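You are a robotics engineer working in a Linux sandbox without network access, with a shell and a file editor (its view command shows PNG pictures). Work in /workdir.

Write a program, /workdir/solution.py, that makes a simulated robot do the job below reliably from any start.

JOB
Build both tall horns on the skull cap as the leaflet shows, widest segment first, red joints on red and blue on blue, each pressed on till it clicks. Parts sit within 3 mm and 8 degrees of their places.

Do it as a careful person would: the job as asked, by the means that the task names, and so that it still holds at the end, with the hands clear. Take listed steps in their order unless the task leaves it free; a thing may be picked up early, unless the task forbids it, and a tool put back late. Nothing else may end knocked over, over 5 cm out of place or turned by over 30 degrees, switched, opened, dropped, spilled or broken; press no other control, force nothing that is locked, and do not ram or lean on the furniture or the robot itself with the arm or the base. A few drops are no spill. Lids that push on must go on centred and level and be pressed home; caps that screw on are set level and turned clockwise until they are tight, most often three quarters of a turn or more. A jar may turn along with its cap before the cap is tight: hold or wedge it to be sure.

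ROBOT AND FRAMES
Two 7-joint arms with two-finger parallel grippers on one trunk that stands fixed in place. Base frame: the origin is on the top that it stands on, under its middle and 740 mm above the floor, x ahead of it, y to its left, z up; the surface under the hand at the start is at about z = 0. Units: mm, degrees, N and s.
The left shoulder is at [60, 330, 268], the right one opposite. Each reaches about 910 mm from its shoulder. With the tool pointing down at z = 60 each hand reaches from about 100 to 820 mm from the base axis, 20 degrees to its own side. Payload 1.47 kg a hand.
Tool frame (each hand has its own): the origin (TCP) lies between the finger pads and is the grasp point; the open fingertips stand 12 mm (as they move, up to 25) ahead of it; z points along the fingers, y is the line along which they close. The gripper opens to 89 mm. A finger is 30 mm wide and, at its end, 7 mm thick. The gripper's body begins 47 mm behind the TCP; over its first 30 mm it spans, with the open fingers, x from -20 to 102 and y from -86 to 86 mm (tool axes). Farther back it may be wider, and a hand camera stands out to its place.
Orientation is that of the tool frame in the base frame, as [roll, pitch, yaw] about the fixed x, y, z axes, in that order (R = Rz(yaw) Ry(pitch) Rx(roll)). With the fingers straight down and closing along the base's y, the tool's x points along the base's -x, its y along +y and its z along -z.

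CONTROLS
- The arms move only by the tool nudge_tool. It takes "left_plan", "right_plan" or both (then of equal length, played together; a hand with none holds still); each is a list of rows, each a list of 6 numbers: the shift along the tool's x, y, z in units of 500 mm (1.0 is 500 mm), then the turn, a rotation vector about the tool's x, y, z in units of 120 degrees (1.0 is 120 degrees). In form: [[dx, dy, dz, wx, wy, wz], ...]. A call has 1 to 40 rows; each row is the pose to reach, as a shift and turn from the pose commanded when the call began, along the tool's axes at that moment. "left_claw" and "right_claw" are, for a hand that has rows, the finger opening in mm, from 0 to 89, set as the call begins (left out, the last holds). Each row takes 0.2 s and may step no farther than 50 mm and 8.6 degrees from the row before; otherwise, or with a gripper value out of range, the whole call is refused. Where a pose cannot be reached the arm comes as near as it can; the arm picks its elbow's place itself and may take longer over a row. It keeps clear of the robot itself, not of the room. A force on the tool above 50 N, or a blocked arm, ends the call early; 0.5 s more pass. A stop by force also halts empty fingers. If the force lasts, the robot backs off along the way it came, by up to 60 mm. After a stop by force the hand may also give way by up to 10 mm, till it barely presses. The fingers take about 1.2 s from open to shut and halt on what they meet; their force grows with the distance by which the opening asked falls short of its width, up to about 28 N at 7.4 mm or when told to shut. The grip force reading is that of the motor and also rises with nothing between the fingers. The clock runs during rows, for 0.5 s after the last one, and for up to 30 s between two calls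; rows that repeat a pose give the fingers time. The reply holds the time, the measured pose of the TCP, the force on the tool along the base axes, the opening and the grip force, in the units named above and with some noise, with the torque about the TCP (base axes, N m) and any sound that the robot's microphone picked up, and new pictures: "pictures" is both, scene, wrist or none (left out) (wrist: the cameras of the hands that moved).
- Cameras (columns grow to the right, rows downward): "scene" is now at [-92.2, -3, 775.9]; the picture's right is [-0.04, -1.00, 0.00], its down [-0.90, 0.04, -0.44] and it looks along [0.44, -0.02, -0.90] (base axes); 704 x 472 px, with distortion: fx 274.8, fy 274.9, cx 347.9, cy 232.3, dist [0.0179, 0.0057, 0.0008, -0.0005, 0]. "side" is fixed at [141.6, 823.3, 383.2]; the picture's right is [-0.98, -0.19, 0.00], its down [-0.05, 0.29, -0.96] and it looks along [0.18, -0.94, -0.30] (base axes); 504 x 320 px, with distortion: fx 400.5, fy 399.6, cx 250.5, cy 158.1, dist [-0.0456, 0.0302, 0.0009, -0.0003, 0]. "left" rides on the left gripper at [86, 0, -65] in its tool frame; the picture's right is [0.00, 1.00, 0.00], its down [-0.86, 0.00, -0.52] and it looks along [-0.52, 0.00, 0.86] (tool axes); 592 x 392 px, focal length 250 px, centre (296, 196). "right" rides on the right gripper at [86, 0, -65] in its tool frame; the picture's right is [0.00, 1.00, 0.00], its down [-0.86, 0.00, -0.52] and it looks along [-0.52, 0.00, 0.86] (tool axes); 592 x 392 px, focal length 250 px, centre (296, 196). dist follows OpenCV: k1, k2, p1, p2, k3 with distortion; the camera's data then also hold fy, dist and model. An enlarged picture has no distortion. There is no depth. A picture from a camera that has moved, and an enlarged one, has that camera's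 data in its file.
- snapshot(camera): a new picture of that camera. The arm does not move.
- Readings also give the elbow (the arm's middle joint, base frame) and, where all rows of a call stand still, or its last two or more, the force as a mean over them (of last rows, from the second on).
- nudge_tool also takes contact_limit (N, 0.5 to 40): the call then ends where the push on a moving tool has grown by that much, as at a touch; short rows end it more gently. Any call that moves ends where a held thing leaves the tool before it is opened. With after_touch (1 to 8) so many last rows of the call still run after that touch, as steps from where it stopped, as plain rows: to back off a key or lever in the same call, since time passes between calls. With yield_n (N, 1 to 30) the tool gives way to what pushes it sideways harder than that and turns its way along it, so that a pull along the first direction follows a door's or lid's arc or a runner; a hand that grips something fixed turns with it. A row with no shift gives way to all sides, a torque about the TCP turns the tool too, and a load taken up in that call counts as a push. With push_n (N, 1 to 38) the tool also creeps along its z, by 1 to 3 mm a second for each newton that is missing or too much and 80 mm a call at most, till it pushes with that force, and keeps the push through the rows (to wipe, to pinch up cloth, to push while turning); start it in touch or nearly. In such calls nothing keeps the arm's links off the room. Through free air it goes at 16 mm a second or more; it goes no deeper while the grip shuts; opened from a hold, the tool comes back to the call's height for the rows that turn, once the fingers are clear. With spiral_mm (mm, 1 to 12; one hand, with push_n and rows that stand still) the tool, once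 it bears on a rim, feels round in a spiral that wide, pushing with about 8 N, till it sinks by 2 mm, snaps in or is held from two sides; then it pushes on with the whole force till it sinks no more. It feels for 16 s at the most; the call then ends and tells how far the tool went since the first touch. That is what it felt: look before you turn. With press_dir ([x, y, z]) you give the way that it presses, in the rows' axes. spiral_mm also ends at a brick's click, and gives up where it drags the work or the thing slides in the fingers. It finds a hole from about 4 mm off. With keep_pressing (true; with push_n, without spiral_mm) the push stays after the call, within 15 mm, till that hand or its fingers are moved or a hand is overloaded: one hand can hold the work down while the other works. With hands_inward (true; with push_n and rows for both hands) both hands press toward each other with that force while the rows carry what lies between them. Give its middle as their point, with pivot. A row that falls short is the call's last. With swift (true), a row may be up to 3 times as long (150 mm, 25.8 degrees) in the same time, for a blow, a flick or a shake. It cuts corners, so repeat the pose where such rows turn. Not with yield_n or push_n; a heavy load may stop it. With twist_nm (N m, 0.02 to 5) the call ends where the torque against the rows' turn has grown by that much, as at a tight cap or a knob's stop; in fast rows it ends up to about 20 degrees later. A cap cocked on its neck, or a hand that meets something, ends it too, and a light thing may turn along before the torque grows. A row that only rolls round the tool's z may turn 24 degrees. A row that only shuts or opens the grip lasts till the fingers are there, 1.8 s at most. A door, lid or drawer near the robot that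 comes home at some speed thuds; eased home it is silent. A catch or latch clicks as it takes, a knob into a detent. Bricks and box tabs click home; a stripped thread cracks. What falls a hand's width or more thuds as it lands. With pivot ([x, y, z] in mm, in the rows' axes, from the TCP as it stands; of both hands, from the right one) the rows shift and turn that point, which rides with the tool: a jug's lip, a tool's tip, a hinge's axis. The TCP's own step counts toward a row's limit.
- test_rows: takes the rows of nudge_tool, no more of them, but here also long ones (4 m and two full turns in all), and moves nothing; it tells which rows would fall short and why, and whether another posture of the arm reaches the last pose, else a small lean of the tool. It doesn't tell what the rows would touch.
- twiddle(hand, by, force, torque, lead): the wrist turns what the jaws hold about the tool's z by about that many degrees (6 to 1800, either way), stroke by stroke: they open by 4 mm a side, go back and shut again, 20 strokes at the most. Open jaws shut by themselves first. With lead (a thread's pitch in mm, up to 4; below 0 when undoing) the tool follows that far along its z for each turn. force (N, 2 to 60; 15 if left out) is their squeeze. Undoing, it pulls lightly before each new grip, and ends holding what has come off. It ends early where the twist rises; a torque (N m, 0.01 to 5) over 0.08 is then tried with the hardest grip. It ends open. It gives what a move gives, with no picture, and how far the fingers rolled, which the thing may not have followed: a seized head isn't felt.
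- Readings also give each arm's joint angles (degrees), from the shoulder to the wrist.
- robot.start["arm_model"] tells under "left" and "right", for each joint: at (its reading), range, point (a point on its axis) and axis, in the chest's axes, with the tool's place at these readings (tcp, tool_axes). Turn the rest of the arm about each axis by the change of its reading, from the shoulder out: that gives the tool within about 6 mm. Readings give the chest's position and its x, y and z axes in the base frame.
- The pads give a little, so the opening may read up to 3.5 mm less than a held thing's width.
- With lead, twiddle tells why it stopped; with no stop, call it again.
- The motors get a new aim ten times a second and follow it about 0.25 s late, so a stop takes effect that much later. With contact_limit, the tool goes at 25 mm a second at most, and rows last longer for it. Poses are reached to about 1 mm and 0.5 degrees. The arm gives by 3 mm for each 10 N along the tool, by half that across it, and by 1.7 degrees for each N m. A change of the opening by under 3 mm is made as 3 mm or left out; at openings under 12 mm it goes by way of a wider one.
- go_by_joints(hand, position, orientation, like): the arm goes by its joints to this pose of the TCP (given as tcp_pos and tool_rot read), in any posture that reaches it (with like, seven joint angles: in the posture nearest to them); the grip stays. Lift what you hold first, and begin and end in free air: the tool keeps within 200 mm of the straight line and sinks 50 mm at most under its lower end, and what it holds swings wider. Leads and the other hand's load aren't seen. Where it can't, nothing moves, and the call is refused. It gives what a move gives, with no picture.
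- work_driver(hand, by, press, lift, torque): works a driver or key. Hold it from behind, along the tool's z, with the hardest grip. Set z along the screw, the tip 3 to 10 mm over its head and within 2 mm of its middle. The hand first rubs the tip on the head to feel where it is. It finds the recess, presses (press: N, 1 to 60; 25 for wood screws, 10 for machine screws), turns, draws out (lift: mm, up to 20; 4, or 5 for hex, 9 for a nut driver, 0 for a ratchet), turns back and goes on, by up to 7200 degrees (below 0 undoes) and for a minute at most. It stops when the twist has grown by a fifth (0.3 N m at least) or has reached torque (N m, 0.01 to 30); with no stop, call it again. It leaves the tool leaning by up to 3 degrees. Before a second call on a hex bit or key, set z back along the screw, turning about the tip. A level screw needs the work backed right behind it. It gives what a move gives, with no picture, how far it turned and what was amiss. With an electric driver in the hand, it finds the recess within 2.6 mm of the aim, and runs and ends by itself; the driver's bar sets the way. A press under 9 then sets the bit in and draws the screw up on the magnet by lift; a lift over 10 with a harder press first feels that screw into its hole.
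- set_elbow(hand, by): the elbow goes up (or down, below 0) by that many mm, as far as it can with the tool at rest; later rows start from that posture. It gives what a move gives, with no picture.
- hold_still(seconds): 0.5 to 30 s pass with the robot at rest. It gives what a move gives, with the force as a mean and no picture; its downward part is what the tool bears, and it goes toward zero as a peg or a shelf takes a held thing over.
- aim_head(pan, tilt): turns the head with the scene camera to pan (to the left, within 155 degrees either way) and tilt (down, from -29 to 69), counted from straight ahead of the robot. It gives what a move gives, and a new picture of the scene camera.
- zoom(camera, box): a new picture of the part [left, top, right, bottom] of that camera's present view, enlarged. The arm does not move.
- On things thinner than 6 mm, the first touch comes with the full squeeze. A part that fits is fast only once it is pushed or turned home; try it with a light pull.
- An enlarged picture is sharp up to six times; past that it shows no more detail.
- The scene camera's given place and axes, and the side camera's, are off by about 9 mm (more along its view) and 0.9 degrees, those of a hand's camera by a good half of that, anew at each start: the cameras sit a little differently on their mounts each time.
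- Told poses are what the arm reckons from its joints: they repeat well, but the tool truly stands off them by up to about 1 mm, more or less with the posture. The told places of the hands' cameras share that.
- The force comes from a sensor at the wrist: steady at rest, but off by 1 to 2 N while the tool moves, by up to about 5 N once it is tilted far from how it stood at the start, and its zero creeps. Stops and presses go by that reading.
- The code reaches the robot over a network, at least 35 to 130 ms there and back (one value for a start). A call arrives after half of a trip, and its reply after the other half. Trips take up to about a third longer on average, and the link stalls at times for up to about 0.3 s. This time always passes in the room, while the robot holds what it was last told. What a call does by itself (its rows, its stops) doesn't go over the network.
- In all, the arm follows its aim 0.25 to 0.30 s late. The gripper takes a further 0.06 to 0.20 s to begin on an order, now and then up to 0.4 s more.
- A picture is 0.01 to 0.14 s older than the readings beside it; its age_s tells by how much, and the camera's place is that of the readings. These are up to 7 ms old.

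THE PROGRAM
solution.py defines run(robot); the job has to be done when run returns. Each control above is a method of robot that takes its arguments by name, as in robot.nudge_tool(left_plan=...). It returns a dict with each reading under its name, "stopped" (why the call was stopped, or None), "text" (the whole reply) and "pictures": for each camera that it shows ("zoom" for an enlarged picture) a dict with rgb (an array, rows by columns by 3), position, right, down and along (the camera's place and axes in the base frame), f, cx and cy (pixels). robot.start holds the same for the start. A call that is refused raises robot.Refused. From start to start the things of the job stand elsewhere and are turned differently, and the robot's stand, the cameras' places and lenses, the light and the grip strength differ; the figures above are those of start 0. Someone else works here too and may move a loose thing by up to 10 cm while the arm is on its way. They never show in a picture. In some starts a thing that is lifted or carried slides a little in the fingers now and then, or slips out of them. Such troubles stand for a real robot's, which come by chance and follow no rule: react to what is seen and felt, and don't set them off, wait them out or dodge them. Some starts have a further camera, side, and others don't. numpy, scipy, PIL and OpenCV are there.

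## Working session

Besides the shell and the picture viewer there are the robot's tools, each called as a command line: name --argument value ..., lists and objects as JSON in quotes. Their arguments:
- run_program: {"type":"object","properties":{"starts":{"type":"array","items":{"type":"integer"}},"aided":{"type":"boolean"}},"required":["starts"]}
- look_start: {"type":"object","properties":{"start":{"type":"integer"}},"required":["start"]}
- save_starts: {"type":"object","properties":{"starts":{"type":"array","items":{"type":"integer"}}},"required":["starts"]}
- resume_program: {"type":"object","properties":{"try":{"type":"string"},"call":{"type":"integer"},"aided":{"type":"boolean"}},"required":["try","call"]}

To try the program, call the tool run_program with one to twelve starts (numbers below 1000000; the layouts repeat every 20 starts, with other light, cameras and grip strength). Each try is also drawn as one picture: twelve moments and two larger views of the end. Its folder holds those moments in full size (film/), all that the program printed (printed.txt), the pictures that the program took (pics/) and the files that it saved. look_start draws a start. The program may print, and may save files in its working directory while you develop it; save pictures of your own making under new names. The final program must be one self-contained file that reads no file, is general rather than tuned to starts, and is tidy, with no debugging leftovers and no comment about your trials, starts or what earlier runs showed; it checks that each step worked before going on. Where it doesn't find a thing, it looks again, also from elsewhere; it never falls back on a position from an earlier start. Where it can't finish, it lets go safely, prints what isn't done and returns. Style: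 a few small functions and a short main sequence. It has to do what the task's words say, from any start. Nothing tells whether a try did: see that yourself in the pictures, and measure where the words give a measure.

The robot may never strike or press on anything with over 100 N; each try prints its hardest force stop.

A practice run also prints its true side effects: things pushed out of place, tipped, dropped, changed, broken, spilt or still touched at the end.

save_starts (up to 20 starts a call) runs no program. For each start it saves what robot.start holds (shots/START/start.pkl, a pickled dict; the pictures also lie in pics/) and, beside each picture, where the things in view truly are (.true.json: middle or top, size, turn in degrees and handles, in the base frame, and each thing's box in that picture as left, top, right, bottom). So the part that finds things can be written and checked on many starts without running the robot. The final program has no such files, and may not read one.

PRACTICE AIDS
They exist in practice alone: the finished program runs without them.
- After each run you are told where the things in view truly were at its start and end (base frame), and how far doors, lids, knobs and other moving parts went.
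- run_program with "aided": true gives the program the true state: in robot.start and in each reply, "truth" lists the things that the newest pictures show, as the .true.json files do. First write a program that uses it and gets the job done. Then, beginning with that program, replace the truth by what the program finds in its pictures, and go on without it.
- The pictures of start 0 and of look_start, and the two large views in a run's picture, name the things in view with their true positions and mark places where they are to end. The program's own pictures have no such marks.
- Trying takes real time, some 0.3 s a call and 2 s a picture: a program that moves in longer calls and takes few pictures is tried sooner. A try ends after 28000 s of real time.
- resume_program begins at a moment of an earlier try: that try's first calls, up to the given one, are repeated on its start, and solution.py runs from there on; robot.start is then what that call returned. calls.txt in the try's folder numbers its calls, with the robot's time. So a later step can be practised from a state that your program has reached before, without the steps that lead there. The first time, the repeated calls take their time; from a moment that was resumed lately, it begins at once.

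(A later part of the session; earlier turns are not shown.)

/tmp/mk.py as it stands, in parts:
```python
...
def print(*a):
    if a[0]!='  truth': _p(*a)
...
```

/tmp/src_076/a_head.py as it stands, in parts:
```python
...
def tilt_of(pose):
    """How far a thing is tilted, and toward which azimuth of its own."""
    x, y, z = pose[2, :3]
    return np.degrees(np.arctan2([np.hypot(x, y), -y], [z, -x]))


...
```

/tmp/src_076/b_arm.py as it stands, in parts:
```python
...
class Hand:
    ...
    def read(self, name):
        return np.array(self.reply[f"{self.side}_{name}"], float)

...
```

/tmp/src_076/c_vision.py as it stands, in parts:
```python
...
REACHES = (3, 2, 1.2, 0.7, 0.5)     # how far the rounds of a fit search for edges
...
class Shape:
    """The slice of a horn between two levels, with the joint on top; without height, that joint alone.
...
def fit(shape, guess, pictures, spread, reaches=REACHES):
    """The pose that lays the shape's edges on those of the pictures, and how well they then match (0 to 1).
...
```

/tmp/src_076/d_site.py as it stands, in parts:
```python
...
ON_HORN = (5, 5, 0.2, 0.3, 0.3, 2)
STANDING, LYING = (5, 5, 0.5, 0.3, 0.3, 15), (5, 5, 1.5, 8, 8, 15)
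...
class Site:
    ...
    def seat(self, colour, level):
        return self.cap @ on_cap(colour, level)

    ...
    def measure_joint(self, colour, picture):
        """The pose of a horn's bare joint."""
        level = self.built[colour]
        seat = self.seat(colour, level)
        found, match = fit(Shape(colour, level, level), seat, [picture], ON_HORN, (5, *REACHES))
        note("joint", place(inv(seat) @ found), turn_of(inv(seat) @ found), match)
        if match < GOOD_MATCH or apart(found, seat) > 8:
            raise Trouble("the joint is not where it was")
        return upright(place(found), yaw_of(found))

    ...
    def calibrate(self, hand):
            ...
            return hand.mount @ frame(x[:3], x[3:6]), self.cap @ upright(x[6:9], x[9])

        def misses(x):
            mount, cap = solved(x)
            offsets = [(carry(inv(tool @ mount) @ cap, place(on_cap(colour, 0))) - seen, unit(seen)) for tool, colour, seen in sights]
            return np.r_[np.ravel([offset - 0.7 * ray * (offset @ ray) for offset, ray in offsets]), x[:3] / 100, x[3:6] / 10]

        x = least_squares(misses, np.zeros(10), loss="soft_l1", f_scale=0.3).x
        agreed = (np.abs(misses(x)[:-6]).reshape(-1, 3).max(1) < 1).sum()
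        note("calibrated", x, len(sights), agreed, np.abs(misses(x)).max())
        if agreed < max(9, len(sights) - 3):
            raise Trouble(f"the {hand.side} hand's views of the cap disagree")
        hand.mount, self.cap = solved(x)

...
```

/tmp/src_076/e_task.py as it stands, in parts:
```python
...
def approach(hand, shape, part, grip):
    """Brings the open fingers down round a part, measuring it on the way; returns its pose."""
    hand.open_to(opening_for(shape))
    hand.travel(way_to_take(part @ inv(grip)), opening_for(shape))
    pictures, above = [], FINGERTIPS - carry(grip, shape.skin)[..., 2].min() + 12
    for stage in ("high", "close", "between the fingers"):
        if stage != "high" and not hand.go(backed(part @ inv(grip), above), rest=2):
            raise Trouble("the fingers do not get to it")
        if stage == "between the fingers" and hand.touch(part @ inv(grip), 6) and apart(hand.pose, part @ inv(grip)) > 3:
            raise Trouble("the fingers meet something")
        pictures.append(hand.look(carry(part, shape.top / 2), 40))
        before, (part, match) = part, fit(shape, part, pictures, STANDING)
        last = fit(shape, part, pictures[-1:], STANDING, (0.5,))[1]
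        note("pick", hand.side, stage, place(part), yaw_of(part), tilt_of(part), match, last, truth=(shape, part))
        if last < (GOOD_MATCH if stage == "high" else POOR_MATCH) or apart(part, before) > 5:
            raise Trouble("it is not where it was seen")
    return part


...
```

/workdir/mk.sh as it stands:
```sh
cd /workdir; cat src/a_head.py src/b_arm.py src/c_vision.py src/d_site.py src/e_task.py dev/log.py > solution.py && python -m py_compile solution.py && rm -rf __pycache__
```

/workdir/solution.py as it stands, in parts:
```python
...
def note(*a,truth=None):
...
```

```bash
cd /workdir; sed -n '/PART 6 -1/,$p' runs/076_start324/notes.txt | cut -c1-200
```

```text
[697] PART 6 -1 
[712] locate [ 280.1  181.3   35.9] [ 278.8  185.     9. ] 55.30 [  0.1  93.6] 0.60 [ 43.2] 
[712] way left (0, 0, 1) [ 286.4   86.7  216.9] [   0. -180.] 
[718] pick left high [ 279.   185.2    9.1] 55.02 [  0.1  93.8] 0.63 0.64 
[720] pick left close [ 278.8  185.2    9.3] 55.06 [  0.   93.8] 0.60 0.65 
[723] pick left between the fingers [ 278.7  185.2    9.5] 55.17 [   0.  118.] 0.63 0.68 
[726]   in hand [ 0.1  0.1  0. ] [-0.   0.   0.1] 0.61 
[726]   in hand [ 0.   0.1  0.2] [-0.7 -0.3  0.3] 0.63 
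[729] EVENT ['heard: thud', 'stopped (left hand): the held thing left the tool; the commanded pose is now the measured one']
[729] TROUBLE it slipped out of the fingers 
[737] sighted 0.43 
[743] top [ 0.3  2.  -0.2] [-0.  -0.  -0.9] 0.60 
[753] top [-1.7 -0.2  0.2] [ 0.   0.1 -9.5] 0.48 
[753] follow [ 0.9  0.4  0. ] -0.24 
[762] on peg? [-0.3  0.8  3.9] 0.27 
[771] locate [ 319.6  163.4   35.9] [ 354.8  163.6   20.1] 93.68 [ 118.5  123.3] 0.47 [ 31.7] 
[777] way right (87, 180) [ 309.9 -268.9   13.2] [  24.9  123.3] 
[785] pick right high [ 352.7  164.9   20. ] 93.85 [ 118.5  123.3] 0.61 0.61 
[787] pick right close [ 352.6  164.9   20. ] 93.93 [ 118.5  123.3] 0.58 0.57 
[790] pick right between the fingers [ 352.8  164.8   19.9] 93.92 [ 118.6  123.3] 0.51 0.46 
[793]   in hand [ 0.4  0.2 -0.2] [-0.3  0.5 -0. ] 0.37 
[793]   in hand [-0.5  0.9  0.4] [ 0.9  1.8  0.5] 0.39 
[807] set down [ 309.9 -268.    19.1] [  24.9  123.6] [-0.5  0.5  1.3] 
[825] locate [ 198.2 -181.4   35.9] [ 198.  -180.     8.9] -116.90 [   0.   126.9] 0.41 [ 56.1] 
[840] locate [ 198.1 -181.3   35.9] [ 197.4 -179.3    8.9] -68.00 [   0.   146.2] 0.44 [ 55.4] 
[847] locate [ 301.6 -235.9   35.9] [ 311.8 -262.9   21.3] 164.62 [ 73.  -83.6] 0.48 [ 25.1] 
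[850] way left (72, 180) [ 306.5  244.3    8.9] [   0. -180.] 
[859] pick left high [ 311.4 -262.8   21.3] 165.40 [ 73.  -83.6] 0.65 0.65 
[861] pick left close [ 311.3 -262.6   21.3] 165.32 [ 73.  -83.6] 0.54 0.64 
[864] pick left between the fingers [ 311.3 -262.6   21.1] 165.27 [ 73.  -83.6] 0.50 0.52 
[867]   in hand [ 0.8  0.   0.2] [ 0.1 -1.  -0.3] 0.33 
[867]   in hand [ 0.8  1.4  1.8] [-0.3 -1.3 -0.8] 0.44 
[879] set down [ 306.2  244.6   13.7] [   0.1 -139.1] [ 0.   0.1  1.2] 
[896] locate [ 306.1  248.    35.9] [ 307.   245.9    9.1] 114.91 [  0.  -54.4] 0.66 [ 40.7] 
[896] way left (0, 0, -1) [ 287.7   87.   216.9] [   0. -180.] 
[903] pick left high [ 306.8  246.2    9.1] 115.20 [  0.   97.6] 0.66 0.66 
[905] pick left close [ 307.   246.     9.1] 114.50 [  0.1 -71.1] 0.55 0.68 
[908] pick left between the fingers [ 307.1  246.     9.3] 114.86 [  0.2 -78. ] 0.56 0.53 
[911]   in hand [ 0.2  0.2  0. ] [-0.  -0.  -0.1] 0.51 
[911]   in hand [ 0.9 -0.4  0.8] [-1.2 -2.8  0.7] 0.52 
[915]   in hand [ 0.3 -1.7 -0. ] [ 0.1 -0.1 -0.5] 0.49 
[915]   in hand [ 0.4 -0.8 -1. ] [ 0.4 -1.1 -0. ] 0.54 
[916] joint [ 0.1 -0.3 -0. ] [ 0. -0. -0.] 0.62 
[918]   in hand [ 0.1 -0.2 -0. ] [ 0.  -0.  -0.1] 0.53 
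[918]   in hand [-0.1  1.2 -1.6] [-0.2 -1.  -0.2] 0.54 
[920] touch [-0.2 -0.5 10.7] [-0.2 -0.1  0.6] 
[927] eased [ 1.4 -2.1  8. ] False 
[929] SNAP between [-1.6, 1.6, 15.9] [2.7, 4.6, 14.3]
[930] pressed [ 0.9 -1.8  4. ] True 
[933] sits [-0.8  0.7  0. ] [ 0.  -0.  -2.2] 0.43 
[933] PART 6 1 
[944] locate [ 198.1 -181.4   35.9] [ 196.2 -179.8    9. ] -93.98 [  0.   96.6] 0.56 [ 41.1] 
[948] way left (0, 0, -1) [ 286.9 -106.8  216.9] [   0. -180.] 
[954] pick left high [ 195.6 -180.2    9. ] -93.48 [   0.   149.7] 0.67 0.68 
[956] pick left close [ 195.6 -180.3    8.9] -93.20 [  0.1  80.5] 0.48 0.55 
[959] pick left between the fingers [ 195.6 -180.1    9.1] -93.85 [  0.2  78.7] 0.46 0.44 
[962]   in hand [ 0.1 -0.5  0. ] [ 0.1  0.  -0.3] 0.57 
[962]   in hand [ 0.2 -0.1  0.6] [ 0.1  0.2 -0.4] 0.62 
[968]   in hand [-0.  0.  0.] [ 0.   0.  -0.1] 0.58 
[968]   in hand [ 0.1  0.4  0.4] [ 0.2 -0.  -0.1] 0.61 
[969] joint [ 0.4  0.  -0. ] [ 0.  -0.  -0.1] 0.61 
[971]   in hand [ 0.  0.  0.] [ 0.  -0.  -0.1] 0.56 
[971]   in hand [ 0.2  0.4  0.5] [ 0.3 -0.1 -0.1] 0.60 
[973] touch [ 0.5  0.2  6.4] [-0.1  0.   0.2] 
[978] eased [ 0.8  0.2  5.5] False 
[985] pressed [ 0.5  0.   3.5] False 
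[986]   in hand [ 0.1  0.2  0. ] [ 0. -0. -0.] 0.52 
[986]   in hand [ 0.3  0.7  0.6] [ 0.2 -0.1 -0. ] 0.58 
[986] depth 3.53 4.42 
[999] SNAP between [9.8, -3.0, 21.3] [7.1, -3.1, 20.3]
[1000] pressed home [-1.8 -0.1 -0.8] True 
[1003] sits [ 0.2  0.   0.1] [ 0.1 -0.1  0.7] 0.52 
```

```bash
cd /workdir; python - <<'EOF'
def sub(path, a, b):
    s=open(path).read(); assert s.count(a)==1,(path,a,s.count(a)); open(path,'w').write(s.replace(a,b))
D,E='src/d_site.py','src/e_task.py'
sub(D,"""        seat = self.seat(colour, level)
        found, match = fit(Shape(colour, level, level), seat, [picture], ON_HORN, (5, *REACHES))
""","""        joint, seat = Shape(colour, level, level), self.seat(colour, level)
        found, match = max((fit(joint, seat, [picture], ON_HORN, reaches) for reaches in ((5, *REACHES), REACHES[2:])), key=match_of)
""")
sub(D,".max(1) < 1).sum()",".max(1) < 1.5).sum()")
sub(E,"before, (part, match) = part, fit(shape, part, pictures, STANDING)","before, part = part, fit(shape, part, pictures, STANDING)[0]")
sub(E,"tilt_of(part), match, last, truth","tilt_of(part), last, truth")
EOF
cat > mkfinal.sh <<'EOF'
cd /workdir; cat src/a_head.py src/b_arm.py src/c_vision.py src/d_site.py src/e_task.py | grep -v '^ *note(' > solution.py && python -m py_compile solution.py && rm -rf __pycache__
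EOF
sh mkfinal.sh; wc solution.py; grep -n "note(\|truth\|open(\|pickle" solution.py; awk 'length>135' solution.py | wc -l
python - <<'EOF'
import ast,re
src=open('/workdir/solution.py').read(); tree=ast.parse(src)
loads={n.id for n in ast.walk(tree) if isinstance(n,ast.Name) and isinstance(n.ctx,ast.Load)}|{n.attr for n in ast.walk(tree) if isinstance(n,ast.Attribute) and isinstance(n.ctx,ast.Load)}
for n in ast.walk(tree):
    if isinstance(n,(ast.FunctionDef,ast.ClassDef)) and n.name not in loads and not n.name.startswith('__'): print('unused def',n.name)
    if isinstance(n,(ast.Import,ast.ImportFrom)):
        for a in n.names:
            if (a.asname or a.name) not in loads: print('unused import',a.name)
    if isinstance(n,ast.Attribute) and isinstance(n.ctx,ast.Store) and n.attr not in loads: print('unused attr',n.attr)
    if isinstance(n,ast.FunctionDef):
        st={m.id for m in ast.walk(n) if isinstance(m,ast.Name) and isinstance(m.ctx,ast.Store)}|{a.arg for a in n.args.args}
        ld={m.id for m in ast.walk(n) if isinstance(m,ast.Name) and isinstance(m.ctx,ast.Load)}
        if st-ld-{'_'}: print('unused in',n.name,st-ld-{'_'})
for n in tree.body:
    if isinstance(n,ast.Assign):
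        for m in ast.walk(n):
            if isinstance(m,ast.Name) and isinstance(m.ctx,ast.Store) and m.id not in loads: print('unused const',m.id)
L=sorted(((n.end_lineno-n.lineno+1,n.name) for n in ast.walk(tree) if isinstance(n,ast.FunctionDef)),reverse=True); print(len(L),L[:12])
EOF
grep -n "#" solution.py | cut -c1-170; tail -25 solution.py
```

```text
 1285  8027 64102 solution.py
3
unused def run
130 [(34, 'calibrate'), (23, 'postures'), (23, 'plan'), (23, 'assign'), (21, 'patches'), (21, 'fit'), (19, 'sightings'), (18, 'recognise'), (18, 'press_home'), (17, 'run'), (17, 'pick'), (17, 'bring')]
19:RED, OCHRE, BLUE = -1, 0, 1     # red and blue are also the signs by which the horns are mirrored
20:TINTS = {RED: (1, -1.5, 0.5), OCHRE: (0, 1, -1), BLUE: (-0.5, -0.5, 1)}      # weights of log R, G, B
22:TIP = 6                     # the level above the six segments
23:RISE = 27.0                 # height of a segment's body
24:JOINT_HEIGHT = 46.0         # of the cap's joints over the board
26:CHAMFER = 1.25              # of a peg's top
27:FINGERTIPS = 24.0           # ahead of the TCP
39:# ---------------------------------------------------------------- geometry
103:# ---------------------------------------------------------------- the arms and the room
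107:LOWEST = np.array([-125, -65, -125, 15, -75, 15, -168])         # the wrist is never flipped
111:# Balls that enclose an arm: link, origin (shoulder, elbow, wrist), x, y (inboard), z, radius.
253:        self.grip = None            # the held part's pose in the tool frame
423:# ---------------------------------------------------------------- the parts and their pictures
426:REACHES = (3, 2, 1.2, 0.7, 0.5)     # how far the rounds of a fit search for edges
473:        foot, band = (np.c_[self.skin[i], np.cross(UP, AROUND)] for i in (0, 5))      # the joint's colour ends at the band
547:        level = cv2.blur(profile[:, 2:-2], (17, 1), borderType=cv2.BORDER_REPLICATE)      # else edges shift to their dark side
641:# ---------------------------------------------------------------- finding things
643:# How far a pose may be off: that of a horn's joint, of a part on a known level, and of a part in the fingers.
649:# The tool's yaw, pitch and roll, and where the cap then lies in its camera's frame.
962:# ---------------------------------------------------------------- the job
964:# What comes nearest to the floor when the tool is slanted: the fingertips, the camera and the gripper's back.
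966:# The light and the firm push of each go at a peg; pressed harder, a tip slides askew in the fingers.
1015:    rocking = np.degrees(np.arctan2(overhang, shape.middle[2]))     # let go at less than this tilt, it falls onto its foot
1094:    grip[1, 3] -= carry(grip @ inv(planned), FINGERTIPS * UP)[1]        # the jaws centre it
1161:    enough = min(height_over(hand, seat) - 2, 5.3) if shape.pointed else 2      # a tip's joint is tight all the way

def find_cap(site):
    for _ in range(3):
        with suppress(Trouble):
            return site.find_cap()
    site.find_cap()


def run(robot):
    site = Site(robot)
    shape = site.missing()[0]
    try:
        find_cap(site)
        for _ in range(3):
            for shape in site.missing():
                add(site, shape)
    except (Trouble, robot.Refused) as trouble:
        print(f"Stopped at the {name_of(shape)}: {trouble}.")
        with suppress(Trouble, robot.Refused):
            clear_hands(site, shape)
    else:
        print("Every part that was built on has clicked and sits in its place.")
    with suppress(Trouble, robot.Refused):
        site.park()
    print("Not done:", ", ".join(map(name_of, site.missing())) or "nothing")
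```

run_program --starts '[333,334,335,336,337,338,339,340,341,342]'

```text
start 333: the program ran to its end; ended at 1229 s after 829 calls; force stops 0; side effects: none; picture: runs/077_start333/film.png
truly, at the start (base frame, mm): red-jointed horn segment middle [365.0, 230.0, 27.0], turned -81.0 degrees; red-jointed horn segment middle [274.0, 281.0, 27.0], turned -62.0 degrees; red-jointed horn segment middle [194.0, 164.0, 27.0], turned -71.0 degrees; red-jointed horn segment middle [363.0, 320.0, 26.0], turned -109.0 degrees; red-jointed horn segment middle [195.0, 254.0, 26.0], turned -104.0 degrees; red-jointed horn segment middle [361.0, 144.0, 26.0], turned -64.0 degrees; red-jointed horn tip middle [283.0, 183.0, 36.0], turned -125.0 degrees; blue-jointed horn segment middle [275.0, -300.0, 27.0], turned -67.0 degrees; blue-jointed horn segment middle [361.0, -161.0, 27.0], turned -69.0 degrees; blue-jointed horn segment middle [361.0, -339.0, 27.0], turned -92.0 degrees; blue-jointed horn segment middle [278.0, -210.0, 26.0], turned -104.0 degrees; blue-jointed horn segment middle [366.0, -255.0, 26.0], turned -105.0 degrees; blue-jointed horn segment middle [194.0, -274.0, 26.0], turned -107.0 degrees; blue-jointed horn tip middle [200.0, -181.0, 36.0], turned -94.0 degrees; tall horn leaflet middle [531.0, -46.0, 133.0], turned -89.0 degrees; skull cap middle [260.0, -10.0, 37.0], turned -90.0 degrees
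truly, at the end (base frame, mm): red-jointed horn segment middle [261.0, 36.0, 73.0], turned -89.0 degrees; red-jointed horn segment middle [261.0, 40.0, 100.0], turned -86.0 degrees; red-jointed horn segment middle [264.0, 47.0, 127.0], turned -90.0 degrees; red-jointed horn segment middle [268.0, 58.0, 153.0], turned -90.0 degrees; red-jointed horn segment middle [274.0, 71.0, 180.0], turned -91.0 degrees; red-jointed horn segment middle [281.0, 81.0, 207.0], turned -91.0 degrees; red-jointed horn tip middle [292.0, 88.0, 245.0], turned -90.0 degrees; blue-jointed horn segment middle [261.0, -56.0, 73.0], turned -89.0 degrees; blue-jointed horn segment middle [262.0, -59.0, 100.0], turned -91.0 degrees; blue-jointed horn segment middle [264.0, -67.0, 127.0], turned -90.0 degrees; blue-jointed horn segment middle [269.0, -78.0, 153.0], turned -90.0 degrees; blue-jointed horn segment middle [274.0, -90.0, 180.0], turned -90.0 degrees; blue-jointed horn segment middle [281.0, -101.0, 207.0], turned -90.0 degrees; blue-jointed horn tip middle [292.0, -107.0, 244.0], turned -90.0 degrees; bath lid middle [296.0, 500.0, 42.0], turned -90.0 degrees
blue segment 1: it is not where it was seen; beginning anew
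Every part that was built on has clicked and sits in its place.
Not done: nothing

start 334: the program ran to its end; ended at 1205 s after 842 calls; force stops 0; side effects: none; picture: runs/077_start334/film.png
truly, at the start (base frame, mm): red-jointed horn segment middle [365.0, 230.0, 27.0], turned -81.0 degrees; red-jointed horn segment middle [274.0, 281.0, 27.0], turned -62.0 degrees; red-jointed horn segment middle [194.0, 164.0, 27.0], turned -71.0 degrees; red-jointed horn segment middle [363.0, 320.0, 26.0], turned -109.0 degrees; red-jointed horn segment middle [195.0, 254.0, 26.0], turned -104.0 degrees; red-jointed horn segment middle [361.0, 144.0, 26.0], turned -64.0 degrees; red-jointed horn tip middle [283.0, 183.0, 36.0], turned -125.0 degrees; blue-jointed horn segment middle [275.0, -300.0, 27.0], turned -67.0 degrees; blue-jointed horn segment middle [361.0, -161.0, 27.0], turned -69.0 degrees; blue-jointed horn segment middle [361.0, -339.0, 27.0], turned -92.0 degrees; blue-jointed horn segment middle [278.0, -210.0, 26.0], turned -104.0 degrees; blue-jointed horn segment middle [366.0, -255.0, 26.0], turned -105.0 degrees; blue-jointed horn segment middle [194.0, -274.0, 26.0], turned -107.0 degrees; blue-jointed horn tip middle [200.0, -181.0, 36.0], turned -94.0 degrees; tall horn leaflet middle [552.0, -79.0, 133.0], turned -88.0 degrees; skull cap middle [260.0, -10.0, 37.0], turned -90.0 degrees
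truly, at the end (base frame, mm): red-jointed horn segment middle [261.0, 36.0, 73.0], turned -90.0 degrees; red-jointed horn segment middle [262.0, 40.0, 100.0], turned -87.0 degrees; red-jointed horn segment middle [264.0, 47.0, 127.0], turned -90.0 degrees; red-jointed horn segment middle [269.0, 58.0, 153.0], turned -90.0 degrees; red-jointed horn segment middle [275.0, 70.0, 180.0], turned -91.0 degrees; red-jointed horn segment middle [282.0, 81.0, 207.0], turned -89.0 degrees; red-jointed horn tip middle [292.0, 88.0, 244.0], turned -90.0 degrees; blue-jointed horn segment middle [261.0, -56.0, 73.0], turned -92.0 degrees; blue-jointed horn segment middle [262.0, -60.0, 100.0], turned -93.0 degrees; blue-jointed horn segment middle [264.0, -67.0, 127.0], turned -91.0 degrees; blue-jointed horn segment middle [268.0, -78.0, 153.0], turned -91.0 degrees; blue-jointed horn segment middle [274.0, -90.0, 180.0], turned -91.0 degrees; blue-jointed horn segment middle [281.0, -101.0, 207.0], turned -89.0 degrees; blue-jointed horn tip middle [292.0, -108.0, 244.0], turned -88.0 degrees; bath lid middle [296.0, 500.0, 42.0], turned -90.0 degrees
Every part that was built on has clicked and sits in its place.
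Not done: nothing

start 335: the program ran to its end; ended at 1307 s after 964 calls; force stops 0; side effects: none; picture: runs/077_start335/film.png
truly, at the start (base frame, mm): red-jointed horn segment middle [365.0, 230.0, 27.0], turned -81.0 degrees; red-jointed horn segment middle [274.0, 281.0, 27.0], turned -62.0 degrees; red-jointed horn segment middle [194.0, 164.0, 27.0], turned -71.0 degrees; red-jointed horn segment middle [363.0, 320.0, 26.0], turned -109.0 degrees; red-jointed horn segment middle [195.0, 254.0, 26.0], turned -104.0 degrees; red-jointed horn segment middle [361.0, 144.0, 26.0], turned -64.0 degrees; red-jointed horn tip middle [283.0, 183.0, 36.0], turned -125.0 degrees; blue-jointed horn segment middle [275.0, -300.0, 27.0], turned -67.0 degrees; blue-jointed horn segment middle [361.0, -161.0, 27.0], turned -69.0 degrees; blue-jointed horn segment middle [361.0, -339.0, 27.0], turned -92.0 degrees; blue-jointed horn segment middle [278.0, -210.0, 26.0], turned -104.0 degrees; blue-jointed horn segment middle [366.0, -255.0, 26.0], turned -105.0 degrees; blue-jointed horn segment middle [194.0, -274.0, 26.0], turned -107.0 degrees; blue-jointed horn tip middle [200.0, -181.0, 36.0], turned -94.0 degrees; tall horn leaflet middle [557.0, 12.0, 133.0], turned -90.0 degrees; skull cap middle [260.0, -10.0, 37.0], turned -90.0 degrees
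truly, at the end (base frame, mm): red-jointed horn segment middle [261.0, 35.0, 73.0], turned -87.0 degrees; red-jointed horn segment middle [262.0, 39.0, 100.0], turned -88.0 degrees; red-jointed horn segment middle [264.0, 46.0, 127.0], turned -90.0 degrees; red-jointed horn segment middle [268.0, 57.0, 153.0], turned -89.0 degrees; red-jointed horn segment middle [274.0, 69.0, 180.0], turned -89.0 degrees; red-jointed horn segment middle [281.0, 80.0, 207.0], turned -89.0 degrees; red-jointed horn tip middle [292.0, 87.0, 244.0], turned -89.0 degrees; blue-jointed horn segment middle [261.0, -57.0, 73.0], turned -90.0 degrees; blue-jointed horn segment middle [262.0, -61.0, 100.0], turned -92.0 degrees; blue-jointed horn segment middle [264.0, -68.0, 127.0], turned -91.0 degrees; blue-jointed horn segment middle [269.0, -79.0, 153.0], turned -88.0 degrees; blue-jointed horn segment middle [275.0, -91.0, 180.0], turned -90.0 degrees; blue-jointed horn segment middle [282.0, -102.0, 207.0], turned -89.0 degrees; blue-jointed horn tip middle [293.0, -109.0, 244.0], turned -90.0 degrees; bath lid middle [296.0, 500.0, 42.0], turned -90.0 degrees
blue segment 3: it slipped out of the fingers; beginning anew
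red segment 6: it is not where it was seen; beginning anew
Every part that was built on has clicked and sits in its place.
Not done: nothing

start 336: the program ran to its end; ended at 1153 s after 835 calls; force stops 0; side effects: none; picture: runs/077_start336/film.png
truly, at the start (base frame, mm): red-jointed horn segment middle [365.0, 230.0, 27.0], turned -81.0 degrees; red-jointed horn segment middle [274.0, 281.0, 27.0], turned -62.0 degrees; red-jointed horn segment middle [194.0, 164.0, 27.0], turned -71.0 degrees; red-jointed horn segment middle [363.0, 320.0, 26.0], turned -109.0 degrees; red-jointed horn segment middle [195.0, 254.0, 26.0], turned -104.0 degrees; red-jointed horn segment middle [361.0, 144.0, 26.0], turned -64.0 degrees; red-jointed horn tip middle [283.0, 183.0, 36.0], turned -125.0 degrees; blue-jointed horn segment middle [275.0, -300.0, 27.0], turned -67.0 degrees; blue-jointed horn segment middle [361.0, -161.0, 27.0], turned -69.0 degrees; blue-jointed horn segment middle [361.0, -339.0, 27.0], turned -92.0 degrees; blue-jointed horn segment middle [278.0, -210.0, 26.0], turned -104.0 degrees; blue-jointed horn segment middle [366.0, -255.0, 26.0], turned -105.0 degrees; blue-jointed horn segment middle [194.0, -274.0, 26.0], turned -107.0 degrees; blue-jointed horn tip middle [200.0, -181.0, 36.0], turned -94.0 degrees; tall horn leaflet middle [552.0, -117.0, 133.0], turned -90.0 degrees; skull cap middle [260.0, -10.0, 37.0], turned -90.0 degrees
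truly, at the end (base frame, mm): red-jointed horn segment middle [261.0, 36.0, 73.0], turned -89.0 degrees; red-jointed horn segment middle [262.0, 39.0, 100.0], turned -89.0 degrees; red-jointed horn segment middle [265.0, 46.0, 127.0], turned -91.0 degrees; red-jointed horn segment middle [269.0, 57.0, 153.0], turned -90.0 degrees; red-jointed horn segment middle [275.0, 69.0, 180.0], turned -91.0 degrees; red-jointed horn segment middle [282.0, 80.0, 207.0], turned -90.0 degrees; red-jointed horn tip middle [293.0, 87.0, 244.0], turned -91.0 degrees; blue-jointed horn segment middle [261.0, -57.0, 73.0], turned -91.0 degrees; blue-jointed horn segment middle [262.0, -60.0, 100.0], turned -91.0 degrees; blue-jointed horn segment middle [265.0, -67.0, 127.0], turned -91.0 degrees; blue-jointed horn segment middle [269.0, -78.0, 153.0], turned -91.0 degrees; blue-jointed horn segment middle [274.0, -91.0, 180.0], turned -90.0 degrees; blue-jointed horn segment middle [282.0, -101.0, 207.0], turned -86.0 degrees; blue-jointed horn tip middle [293.0, -108.0, 244.0], turned -90.0 degrees; bath lid middle [296.0, 500.0, 42.0], turned -90.0 degrees
blue segment 5: it is not where it was seen; beginning anew
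Every part that was built on has clicked and sits in its place.
Not done: nothing

start 337: the program ran to its end; ended at 1188 s after 817 calls; force stops 0; side effects: none; picture: runs/077_start337/film.png
truly, at the start (base frame, mm): red-jointed horn segment middle [365.0, 230.0, 27.0], turned -81.0 degrees; red-jointed horn segment middle [274.0, 281.0, 27.0], turned -62.0 degrees; red-jointed horn segment middle [194.0, 164.0, 27.0], turned -71.0 degrees; red-jointed horn segment middle [363.0, 320.0, 26.0], turned -109.0 degrees; red-jointed horn segment middle [195.0, 254.0, 26.0], turned -104.0 degrees; red-jointed horn segment middle [361.0, 144.0, 26.0], turned -64.0 degrees; red-jointed horn tip middle [283.0, 183.0, 36.0], turned -125.0 degrees; blue-jointed horn segment middle [275.0, -300.0, 27.0], turned -67.0 degrees; blue-jointed horn segment middle [361.0, -161.0, 27.0], turned -69.0 degrees; blue-jointed horn segment middle [361.0, -339.0, 27.0], turned -92.0 degrees; blue-jointed horn segment middle [278.0, -210.0, 26.0], turned -104.0 degrees; blue-jointed horn segment middle [366.0, -255.0, 26.0], turned -105.0 degrees; blue-jointed horn segment middle [194.0, -274.0, 26.0], turned -107.0 degrees; blue-jointed horn tip middle [200.0, -181.0, 36.0], turned -94.0 degrees; tall horn leaflet middle [554.0, -69.0, 133.0], turned -91.0 degrees; skull cap middle [260.0, -10.0, 37.0], turned -90.0 degrees
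truly, at the end (base frame, mm): red-jointed horn segment middle [260.0, 36.0, 73.0], turned -90.0 degrees; red-jointed horn segment middle [261.0, 40.0, 100.0], turned -89.0 degrees; red-jointed horn segment middle [264.0, 47.0, 127.0], turned -90.0 degrees; red-jointed horn segment middle [268.0, 58.0, 153.0], turned -90.0 degrees; red-jointed horn segment middle [274.0, 70.0, 180.0], turned -91.0 degrees; red-jointed horn segment middle [281.0, 81.0, 207.0], turned -90.0 degrees; red-jointed horn tip middle [292.0, 88.0, 244.0], turned -90.0 degrees; blue-jointed horn segment middle [260.0, -56.0, 73.0], turned -92.0 degrees; blue-jointed horn segment middle [261.0, -59.0, 100.0], turned -92.0 degrees; blue-jointed horn segment middle [263.0, -67.0, 127.0], turned -90.0 degrees; blue-jointed horn segment middle [268.0, -77.0, 153.0], turned -91.0 degrees; blue-jointed horn segment middle [273.0, -90.0, 180.0], turned -90.0 degrees; blue-jointed horn segment middle [280.0, -101.0, 207.0], turned -90.0 degrees; blue-jointed horn tip middle [291.0, -108.0, 244.0], turned -88.0 degrees; bath lid middle [296.0, 500.0, 42.0], turned -90.0 degrees
Every part that was built on has clicked and sits in its place.
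Not done: nothing

start 338: the program ran to its end; ended at 1114 s after 817 calls; force stops 0; side effects: none; picture: runs/077_start338/film.png
truly, at the start (base frame, mm): red-jointed horn segment middle [365.0, 230.0, 27.0], turned -81.0 degrees; red-jointed horn segment middle [274.0, 281.0, 27.0], turned -62.0 degrees; red-jointed horn segment middle [194.0, 164.0, 27.0], turned -71.0 degrees; red-jointed horn segment middle [363.0, 320.0, 26.0], turned -109.0 degrees; red-jointed horn segment middle [195.0, 254.0, 26.0], turned -104.0 degrees; red-jointed horn segment middle [361.0, 144.0, 26.0], turned -64.0 degrees; red-jointed horn tip middle [283.0, 183.0, 36.0], turned -125.0 degrees; blue-jointed horn segment middle [275.0, -300.0, 27.0], turned -67.0 degrees; blue-jointed horn segment middle [361.0, -161.0, 27.0], turned -69.0 degrees; blue-jointed horn segment middle [361.0, -339.0, 27.0], turned -92.0 degrees; blue-jointed horn segment middle [278.0, -210.0, 26.0], turned -104.0 degrees; blue-jointed horn segment middle [366.0, -255.0, 26.0], turned -105.0 degrees; blue-jointed horn segment middle [194.0, -274.0, 26.0], turned -107.0 degrees; blue-jointed horn tip middle [200.0, -181.0, 36.0], turned -94.0 degrees; tall horn leaflet middle [554.0, -9.0, 133.0], turned -90.0 degrees; skull cap middle [260.0, -10.0, 37.0], turned -90.0 degrees
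truly, at the end (base frame, mm): red-jointed horn segment middle [261.0, 36.0, 73.0], turned -90.0 degrees; red-jointed horn segment middle [261.0, 39.0, 100.0], turned -88.0 degrees; red-jointed horn segment middle [264.0, 47.0, 127.0], turned -90.0 degrees; red-jointed horn segment middle [268.0, 58.0, 153.0], turned -90.0 degrees; red-jointed horn segment middle [274.0, 70.0, 180.0], turned -91.0 degrees; red-jointed horn segment middle [281.0, 81.0, 207.0], turned -90.0 degrees; red-jointed horn tip middle [292.0, 88.0, 244.0], turned -90.0 degrees; blue-jointed horn segment middle [260.0, -56.0, 73.0], turned -91.0 degrees; blue-jointed horn segment middle [261.0, -60.0, 100.0], turned -89.0 degrees; blue-jointed horn segment middle [264.0, -67.0, 127.0], turned -90.0 degrees; blue-jointed horn segment middle [268.0, -78.0, 153.0], turned -91.0 degrees; blue-jointed horn segment middle [274.0, -90.0, 180.0], turned -90.0 degrees; blue-jointed horn segment middle [281.0, -101.0, 207.0], turned -91.0 degrees; blue-jointed horn tip middle [291.0, -108.0, 244.0], turned -89.0 degrees; bath lid middle [296.0, 500.0, 42.0], turned -90.0 degrees
Every part that was built on has clicked and sits in its place.
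Not done: nothing

start 339: the program ran to its end; ended at 1210 s after 855 calls; force stops 0; side effects: none; picture: runs/077_start339/film.png
truly, at the start (base frame, mm): red-jointed horn segment middle [365.0, 230.0, 27.0], turned -81.0 degrees; red-jointed horn segment middle [274.0, 281.0, 27.0], turned -62.0 degrees; red-jointed horn segment middle [194.0, 164.0, 27.0], turned -71.0 degrees; red-jointed horn segment middle [363.0, 320.0, 26.0], turned -109.0 degrees; red-jointed horn segment middle [195.0, 254.0, 26.0], turned -104.0 degrees; red-jointed horn segment middle [361.0, 144.0, 26.0], turned -64.0 degrees; red-jointed horn tip middle [283.0, 183.0, 36.0], turned -125.0 degrees; blue-jointed horn segment middle [275.0, -300.0, 27.0], turned -67.0 degrees; blue-jointed horn segment middle [361.0, -161.0, 27.0], turned -69.0 degrees; blue-jointed horn segment middle [361.0, -339.0, 27.0], turned -92.0 degrees; blue-jointed horn segment middle [278.0, -210.0, 26.0], turned -104.0 degrees; blue-jointed horn segment middle [366.0, -255.0, 26.0], turned -105.0 degrees; blue-jointed horn segment middle [194.0, -274.0, 26.0], turned -107.0 degrees; blue-jointed horn tip middle [200.0, -181.0, 36.0], turned -94.0 degrees; tall horn leaflet middle [537.0, -12.0, 133.0], turned -91.0 degrees; skull cap middle [260.0, -10.0, 37.0], turned -90.0 degrees
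truly, at the end (base frame, mm): red-jointed horn segment middle [261.0, 35.0, 73.0], turned -89.0 degrees; red-jointed horn segment middle [262.0, 39.0, 100.0], turned -88.0 degrees; red-jointed horn segment middle [264.0, 46.0, 127.0], turned -90.0 degrees; red-jointed horn segment middle [269.0, 57.0, 153.0], turned -91.0 degrees; red-jointed horn segment middle [274.0, 69.0, 180.0], turned -91.0 degrees; red-jointed horn segment middle [282.0, 80.0, 207.0], turned -90.0 degrees; red-jointed horn tip middle [293.0, 87.0, 244.0], turned -91.0 degrees; blue-jointed horn segment middle [261.0, -57.0, 73.0], turned -91.0 degrees; blue-jointed horn segment middle [262.0, -60.0, 100.0], turned -91.0 degrees; blue-jointed horn segment middle [264.0, -67.0, 127.0], turned -91.0 degrees; blue-jointed horn segment middle [269.0, -78.0, 153.0], turned -90.0 degrees; blue-jointed horn segment middle [274.0, -91.0, 180.0], turned -91.0 degrees; blue-jointed horn segment middle [281.0, -102.0, 207.0], turned -90.0 degrees; blue-jointed horn tip middle [292.0, -109.0, 244.0], turned -90.0 degrees; bath lid middle [296.0, 500.0, 42.0], turned -90.0 degrees
red segment 4: it is not where it was seen; beginning anew
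Every part that was built on has clicked and sits in its place.
Not done: nothing

start 340: the program ran to its end; ended at 1079 s after 783 calls; force stops 0; side effects: none; picture: runs/077_start340/film.png
truly, at the start (base frame, mm): red-jointed horn segment middle [365.0, 230.0, 27.0], turned -81.0 degrees; red-jointed horn segment middle [274.0, 281.0, 27.0], turned -62.0 degrees; red-jointed horn segment middle [194.0, 164.0, 27.0], turned -71.0 degrees; red-jointed horn segment middle [363.0, 320.0, 26.0], turned -109.0 degrees; red-jointed horn segment middle [195.0, 254.0, 26.0], turned -104.0 degrees; red-jointed horn segment middle [361.0, 144.0, 26.0], turned -64.0 degrees; red-jointed horn tip middle [283.0, 183.0, 36.0], turned -125.0 degrees; blue-jointed horn segment middle [275.0, -300.0, 27.0], turned -67.0 degrees; blue-jointed horn segment middle [361.0, -161.0, 27.0], turned -69.0 degrees; blue-jointed horn segment middle [361.0, -339.0, 27.0], turned -92.0 degrees; blue-jointed horn segment middle [278.0, -210.0, 26.0], turned -104.0 degrees; blue-jointed horn segment middle [366.0, -255.0, 26.0], turned -105.0 degrees; blue-jointed horn segment middle [194.0, -274.0, 26.0], turned -107.0 degrees; blue-jointed horn tip middle [200.0, -181.0, 36.0], turned -94.0 degrees; tall horn leaflet middle [543.0, -53.0, 133.0], turned -96.0 degrees; skull cap middle [260.0, -10.0, 37.0], turned -90.0 degrees
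truly, at the end (base frame, mm): red-jointed horn segment middle [261.0, 36.0, 73.0], turned -90.0 degrees; red-jointed horn segment middle [262.0, 39.0, 100.0], turned -89.0 degrees; red-jointed horn segment middle [264.0, 46.0, 127.0], turned -89.0 degrees; red-jointed horn segment middle [269.0, 57.0, 153.0], turned -89.0 degrees; red-jointed horn segment middle [274.0, 70.0, 180.0], turned -89.0 degrees; red-jointed horn segment middle [281.0, 81.0, 207.0], turned -90.0 degrees; red-jointed horn tip middle [292.0, 88.0, 244.0], turned -89.0 degrees; blue-jointed horn segment middle [261.0, -56.0, 73.0], turned -90.0 degrees; blue-jointed horn segment middle [262.0, -60.0, 100.0], turned -90.0 degrees; blue-jointed horn segment middle [265.0, -67.0, 127.0], turned -90.0 degrees; blue-jointed horn segment middle [269.0, -78.0, 153.0], turned -90.0 degrees; blue-jointed horn segment middle [274.0, -91.0, 180.0], turned -90.0 degrees; blue-jointed horn segment middle [281.0, -101.0, 207.0], turned -90.0 degrees; blue-jointed horn tip middle [292.0, -108.0, 244.0], turned -89.0 degrees; bath lid middle [296.0, 500.0, 42.0], turned -90.0 degrees
Every part that was built on has clicked and sits in its place.
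Not done: nothing

start 341: the program ran to its end; ended at 1756 s after 1196 calls; force stops 0; side effects: none; picture: runs/077_start341/film.png
truly, at the start (base frame, mm): red-jointed horn segment middle [365.0, 230.0, 27.0], turned -81.0 degrees; red-jointed horn segment middle [274.0, 281.0, 27.0], turned -62.0 degrees; red-jointed horn segment middle [194.0, 164.0, 27.0], turned -71.0 degrees; red-jointed horn segment middle [363.0, 320.0, 26.0], turned -109.0 degrees; red-jointed horn segment middle [195.0, 254.0, 26.0], turned -104.0 degrees; red-jointed horn segment middle [361.0, 144.0, 26.0], turned -64.0 degrees; red-jointed horn tip middle [283.0, 183.0, 36.0], turned -125.0 degrees; blue-jointed horn segment middle [275.0, -300.0, 27.0], turned -67.0 degrees; blue-jointed horn segment middle [361.0, -161.0, 27.0], turned -69.0 degrees; blue-jointed horn segment middle [361.0, -339.0, 27.0], turned -92.0 degrees; blue-jointed horn segment middle [278.0, -210.0, 26.0], turned -104.0 degrees; blue-jointed horn segment middle [366.0, -255.0, 26.0], turned -105.0 degrees; blue-jointed horn segment middle [194.0, -274.0, 26.0], turned -107.0 degrees; blue-jointed horn tip middle [200.0, -181.0, 36.0], turned -94.0 degrees; tall horn leaflet middle [544.0, -72.0, 133.0], turned -86.0 degrees; skull cap middle [260.0, -10.0, 37.0], turned -90.0 degrees
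truly, at the end (base frame, mm): red-jointed horn segment middle [261.0, 36.0, 73.0], turned -90.0 degrees; red-jointed horn segment middle [261.0, 39.0, 100.0], turned -88.0 degrees; red-jointed horn segment middle [264.0, 47.0, 127.0], turned -90.0 degrees; red-jointed horn segment middle [268.0, 58.0, 153.0], turned -90.0 degrees; red-jointed horn segment middle [274.0, 70.0, 180.0], turned -90.0 degrees; red-jointed horn segment middle [281.0, 81.0, 207.0], turned -89.0 degrees; red-jointed horn tip middle [292.0, 88.0, 244.0], turned -91.0 degrees; blue-jointed horn segment middle [260.0, -56.0, 73.0], turned -88.0 degrees; blue-jointed horn segment middle [261.0, -60.0, 100.0], turned -91.0 degrees; blue-jointed horn segment middle [264.0, -67.0, 127.0], turned -92.0 degrees; blue-jointed horn segment middle [268.0, -78.0, 153.0], turned -90.0 degrees; blue-jointed horn segment middle [274.0, -91.0, 180.0], turned -90.0 degrees; blue-jointed horn segment middle [281.0, -101.0, 207.0], turned -90.0 degrees; blue-jointed horn tip middle [292.0, -108.0, 244.0], turned -88.0 degrees; bath lid middle [296.0, 500.0, 42.0], turned -90.0 degrees
red segment 4: it slipped out of the fingers; beginning anew
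red tip: it slipped out of the fingers; beginning anew
red tip: it slipped out of the fingers; beginning anew
Every part that was built on has clicked and sits in its place.
Not done: nothing

start 342: the program ran to its end; ended at 1135 s after 810 calls; force stops 0; side effects: none; picture: runs/077_start342/film.png
truly, at the start (base frame, mm): red-jointed horn segment middle [365.0, 230.0, 27.0], turned -81.0 degrees; red-jointed horn segment middle [274.0, 281.0, 27.0], turned -62.0 degrees; red-jointed horn segment middle [194.0, 164.0, 27.0], turned -71.0 degrees; red-jointed horn segment middle [363.0, 319.0, 26.0], turned -109.0 degrees; red-jointed horn segment middle [195.0, 254.0, 26.0], turned -104.0 degrees; red-jointed horn segment middle [361.0, 144.0, 26.0], turned -64.0 degrees; red-jointed horn tip middle [283.0, 183.0, 36.0], turned -125.0 degrees; blue-jointed horn segment middle [275.0, -300.0, 27.0], turned -68.0 degrees; blue-jointed horn segment middle [361.0, -161.0, 27.0], turned -69.0 degrees; blue-jointed horn segment middle [361.0, -339.0, 27.0], turned -92.0 degrees; blue-jointed horn segment middle [278.0, -210.0, 26.0], turned -104.0 degrees; blue-jointed horn segment middle [366.0, -255.0, 26.0], turned -106.0 degrees; blue-jointed horn segment middle [193.0, -274.0, 26.0], turned -107.0 degrees; blue-jointed horn tip middle [200.0, -181.0, 36.0], turned -94.0 degrees; tall horn leaflet middle [552.0, -1.0, 133.0], turned -91.0 degrees; skull cap middle [260.0, -10.0, 37.0], turned -90.0 degrees
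truly, at the end (base frame, mm): red-jointed horn segment middle [260.0, 36.0, 73.0], turned -89.0 degrees; red-jointed horn segment middle [261.0, 40.0, 100.0], turned -89.0 degrees; red-jointed horn segment middle [264.0, 47.0, 127.0], turned -89.0 degrees; red-jointed horn segment middle [268.0, 58.0, 153.0], turned -90.0 degrees; red-jointed horn segment middle [274.0, 70.0, 180.0], turned -90.0 degrees; red-jointed horn segment middle [281.0, 81.0, 207.0], turned -90.0 degrees; red-jointed horn tip middle [291.0, 88.0, 244.0], turned -90.0 degrees; blue-jointed horn segment middle [260.0, -56.0, 73.0], turned -90.0 degrees; blue-jointed horn segment middle [261.0, -59.0, 100.0], turned -92.0 degrees; blue-jointed horn segment middle [264.0, -67.0, 127.0], turned -91.0 degrees; blue-jointed horn segment middle [268.0, -78.0, 153.0], turned -91.0 degrees; blue-jointed horn segment middle [273.0, -90.0, 180.0], turned -90.0 degrees; blue-jointed horn segment middle [281.0, -101.0, 207.0], turned -91.0 degrees; blue-jointed horn tip middle [291.0, -108.0, 244.0], turned -90.0 degrees; bath lid middle [296.0, 500.0, 42.0], turned -90.0 degrees
Every part that was built on has clicked and sits in its place.
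Not done: nothing
```

```bash
cd /workdir; for d in runs/077_start*; do cmp solution.py $d/solution.py && echo "$d same; $(tr '\n' '|' < $d/printed.txt | cut -c1-260)"; done; ls runs/077_start341 runs/077_start341/film; ls -t runs | head -3; grep -ci "thud" runs/077_start*/calls.txt; head -5 runs/077_start341/calls.txt | cut -c1-200; grep -n "note(\|truth\|open(\|pickle" solution.py
```

```text
runs/077_start333 same; blue segment 1: it is not where it was seen; beginning anew|Every part that was built on has clicked and sits in its place.|Not done: nothing|
runs/077_start334 same; Every part that was built on has clicked and sits in its place.|Not done: nothing|
runs/077_start335 same; blue segment 3: it slipped out of the fingers; beginning anew|red segment 6: it is not where it was seen; beginning anew|Every part that was built on has clicked and sits in its place.|Not done: nothing|
runs/077_start336 same; blue segment 5: it is not where it was seen; beginning anew|Every part that was built on has clicked and sits in its place.|Not done: nothing|
runs/077_start337 same; Every part that was built on has clicked and sits in its place.|Not done: nothing|
runs/077_start338 same; Every part that was built on has clicked and sits in its place.|Not done: nothing|
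runs/077_start339 same; red segment 4: it is not where it was seen; beginning anew|Every part that was built on has clicked and sits in its place.|Not done: nothing|
runs/077_start340 same; Every part that was built on has clicked and sits in its place.|Not done: nothing|
runs/077_start341 same; red segment 4: it slipped out of the fingers; beginning anew|red tip: it slipped out of the fingers; beginning anew|red tip: it slipped out of the fingers; beginning anew|Every part that was built on has clicked and sits in its place.|Not done: nothing|
runs/077_start342 same; Every part that was built on has clicked and sits in its place.|Not done: nothing|
runs/077_start341:
calls.txt
film
film.png
pics
printed.txt
solution.py

runs/077_start341/film:
00_0s.png
01_39s.png
02_84s.png
03_164s.png
04_265s.png
05_418s.png
06_605s.png
07_746s.png
08_920s.png
09_1197s.png
10_1472s.png
11_1756s.png
077_start341
077_start335
077_start334
runs/077_start333/calls.txt:0
runs/077_start334/calls.txt:0
runs/077_start335/calls.txt:0
runs/077_start336/calls.txt:0
runs/077_start337/calls.txt:0
runs/077_start338/calls.txt:0
runs/077_start339/calls.txt:0
runs/077_start340/calls.txt:0
runs/077_start341/calls.txt:0
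runs/077_start342/calls.txt:0
1 1.1 s aim_head
2 2.9 s go_by_joints
3 4.0 s go_by_joints
4 5.2 s go_by_joints
5 6.4 s go_by_joints
```

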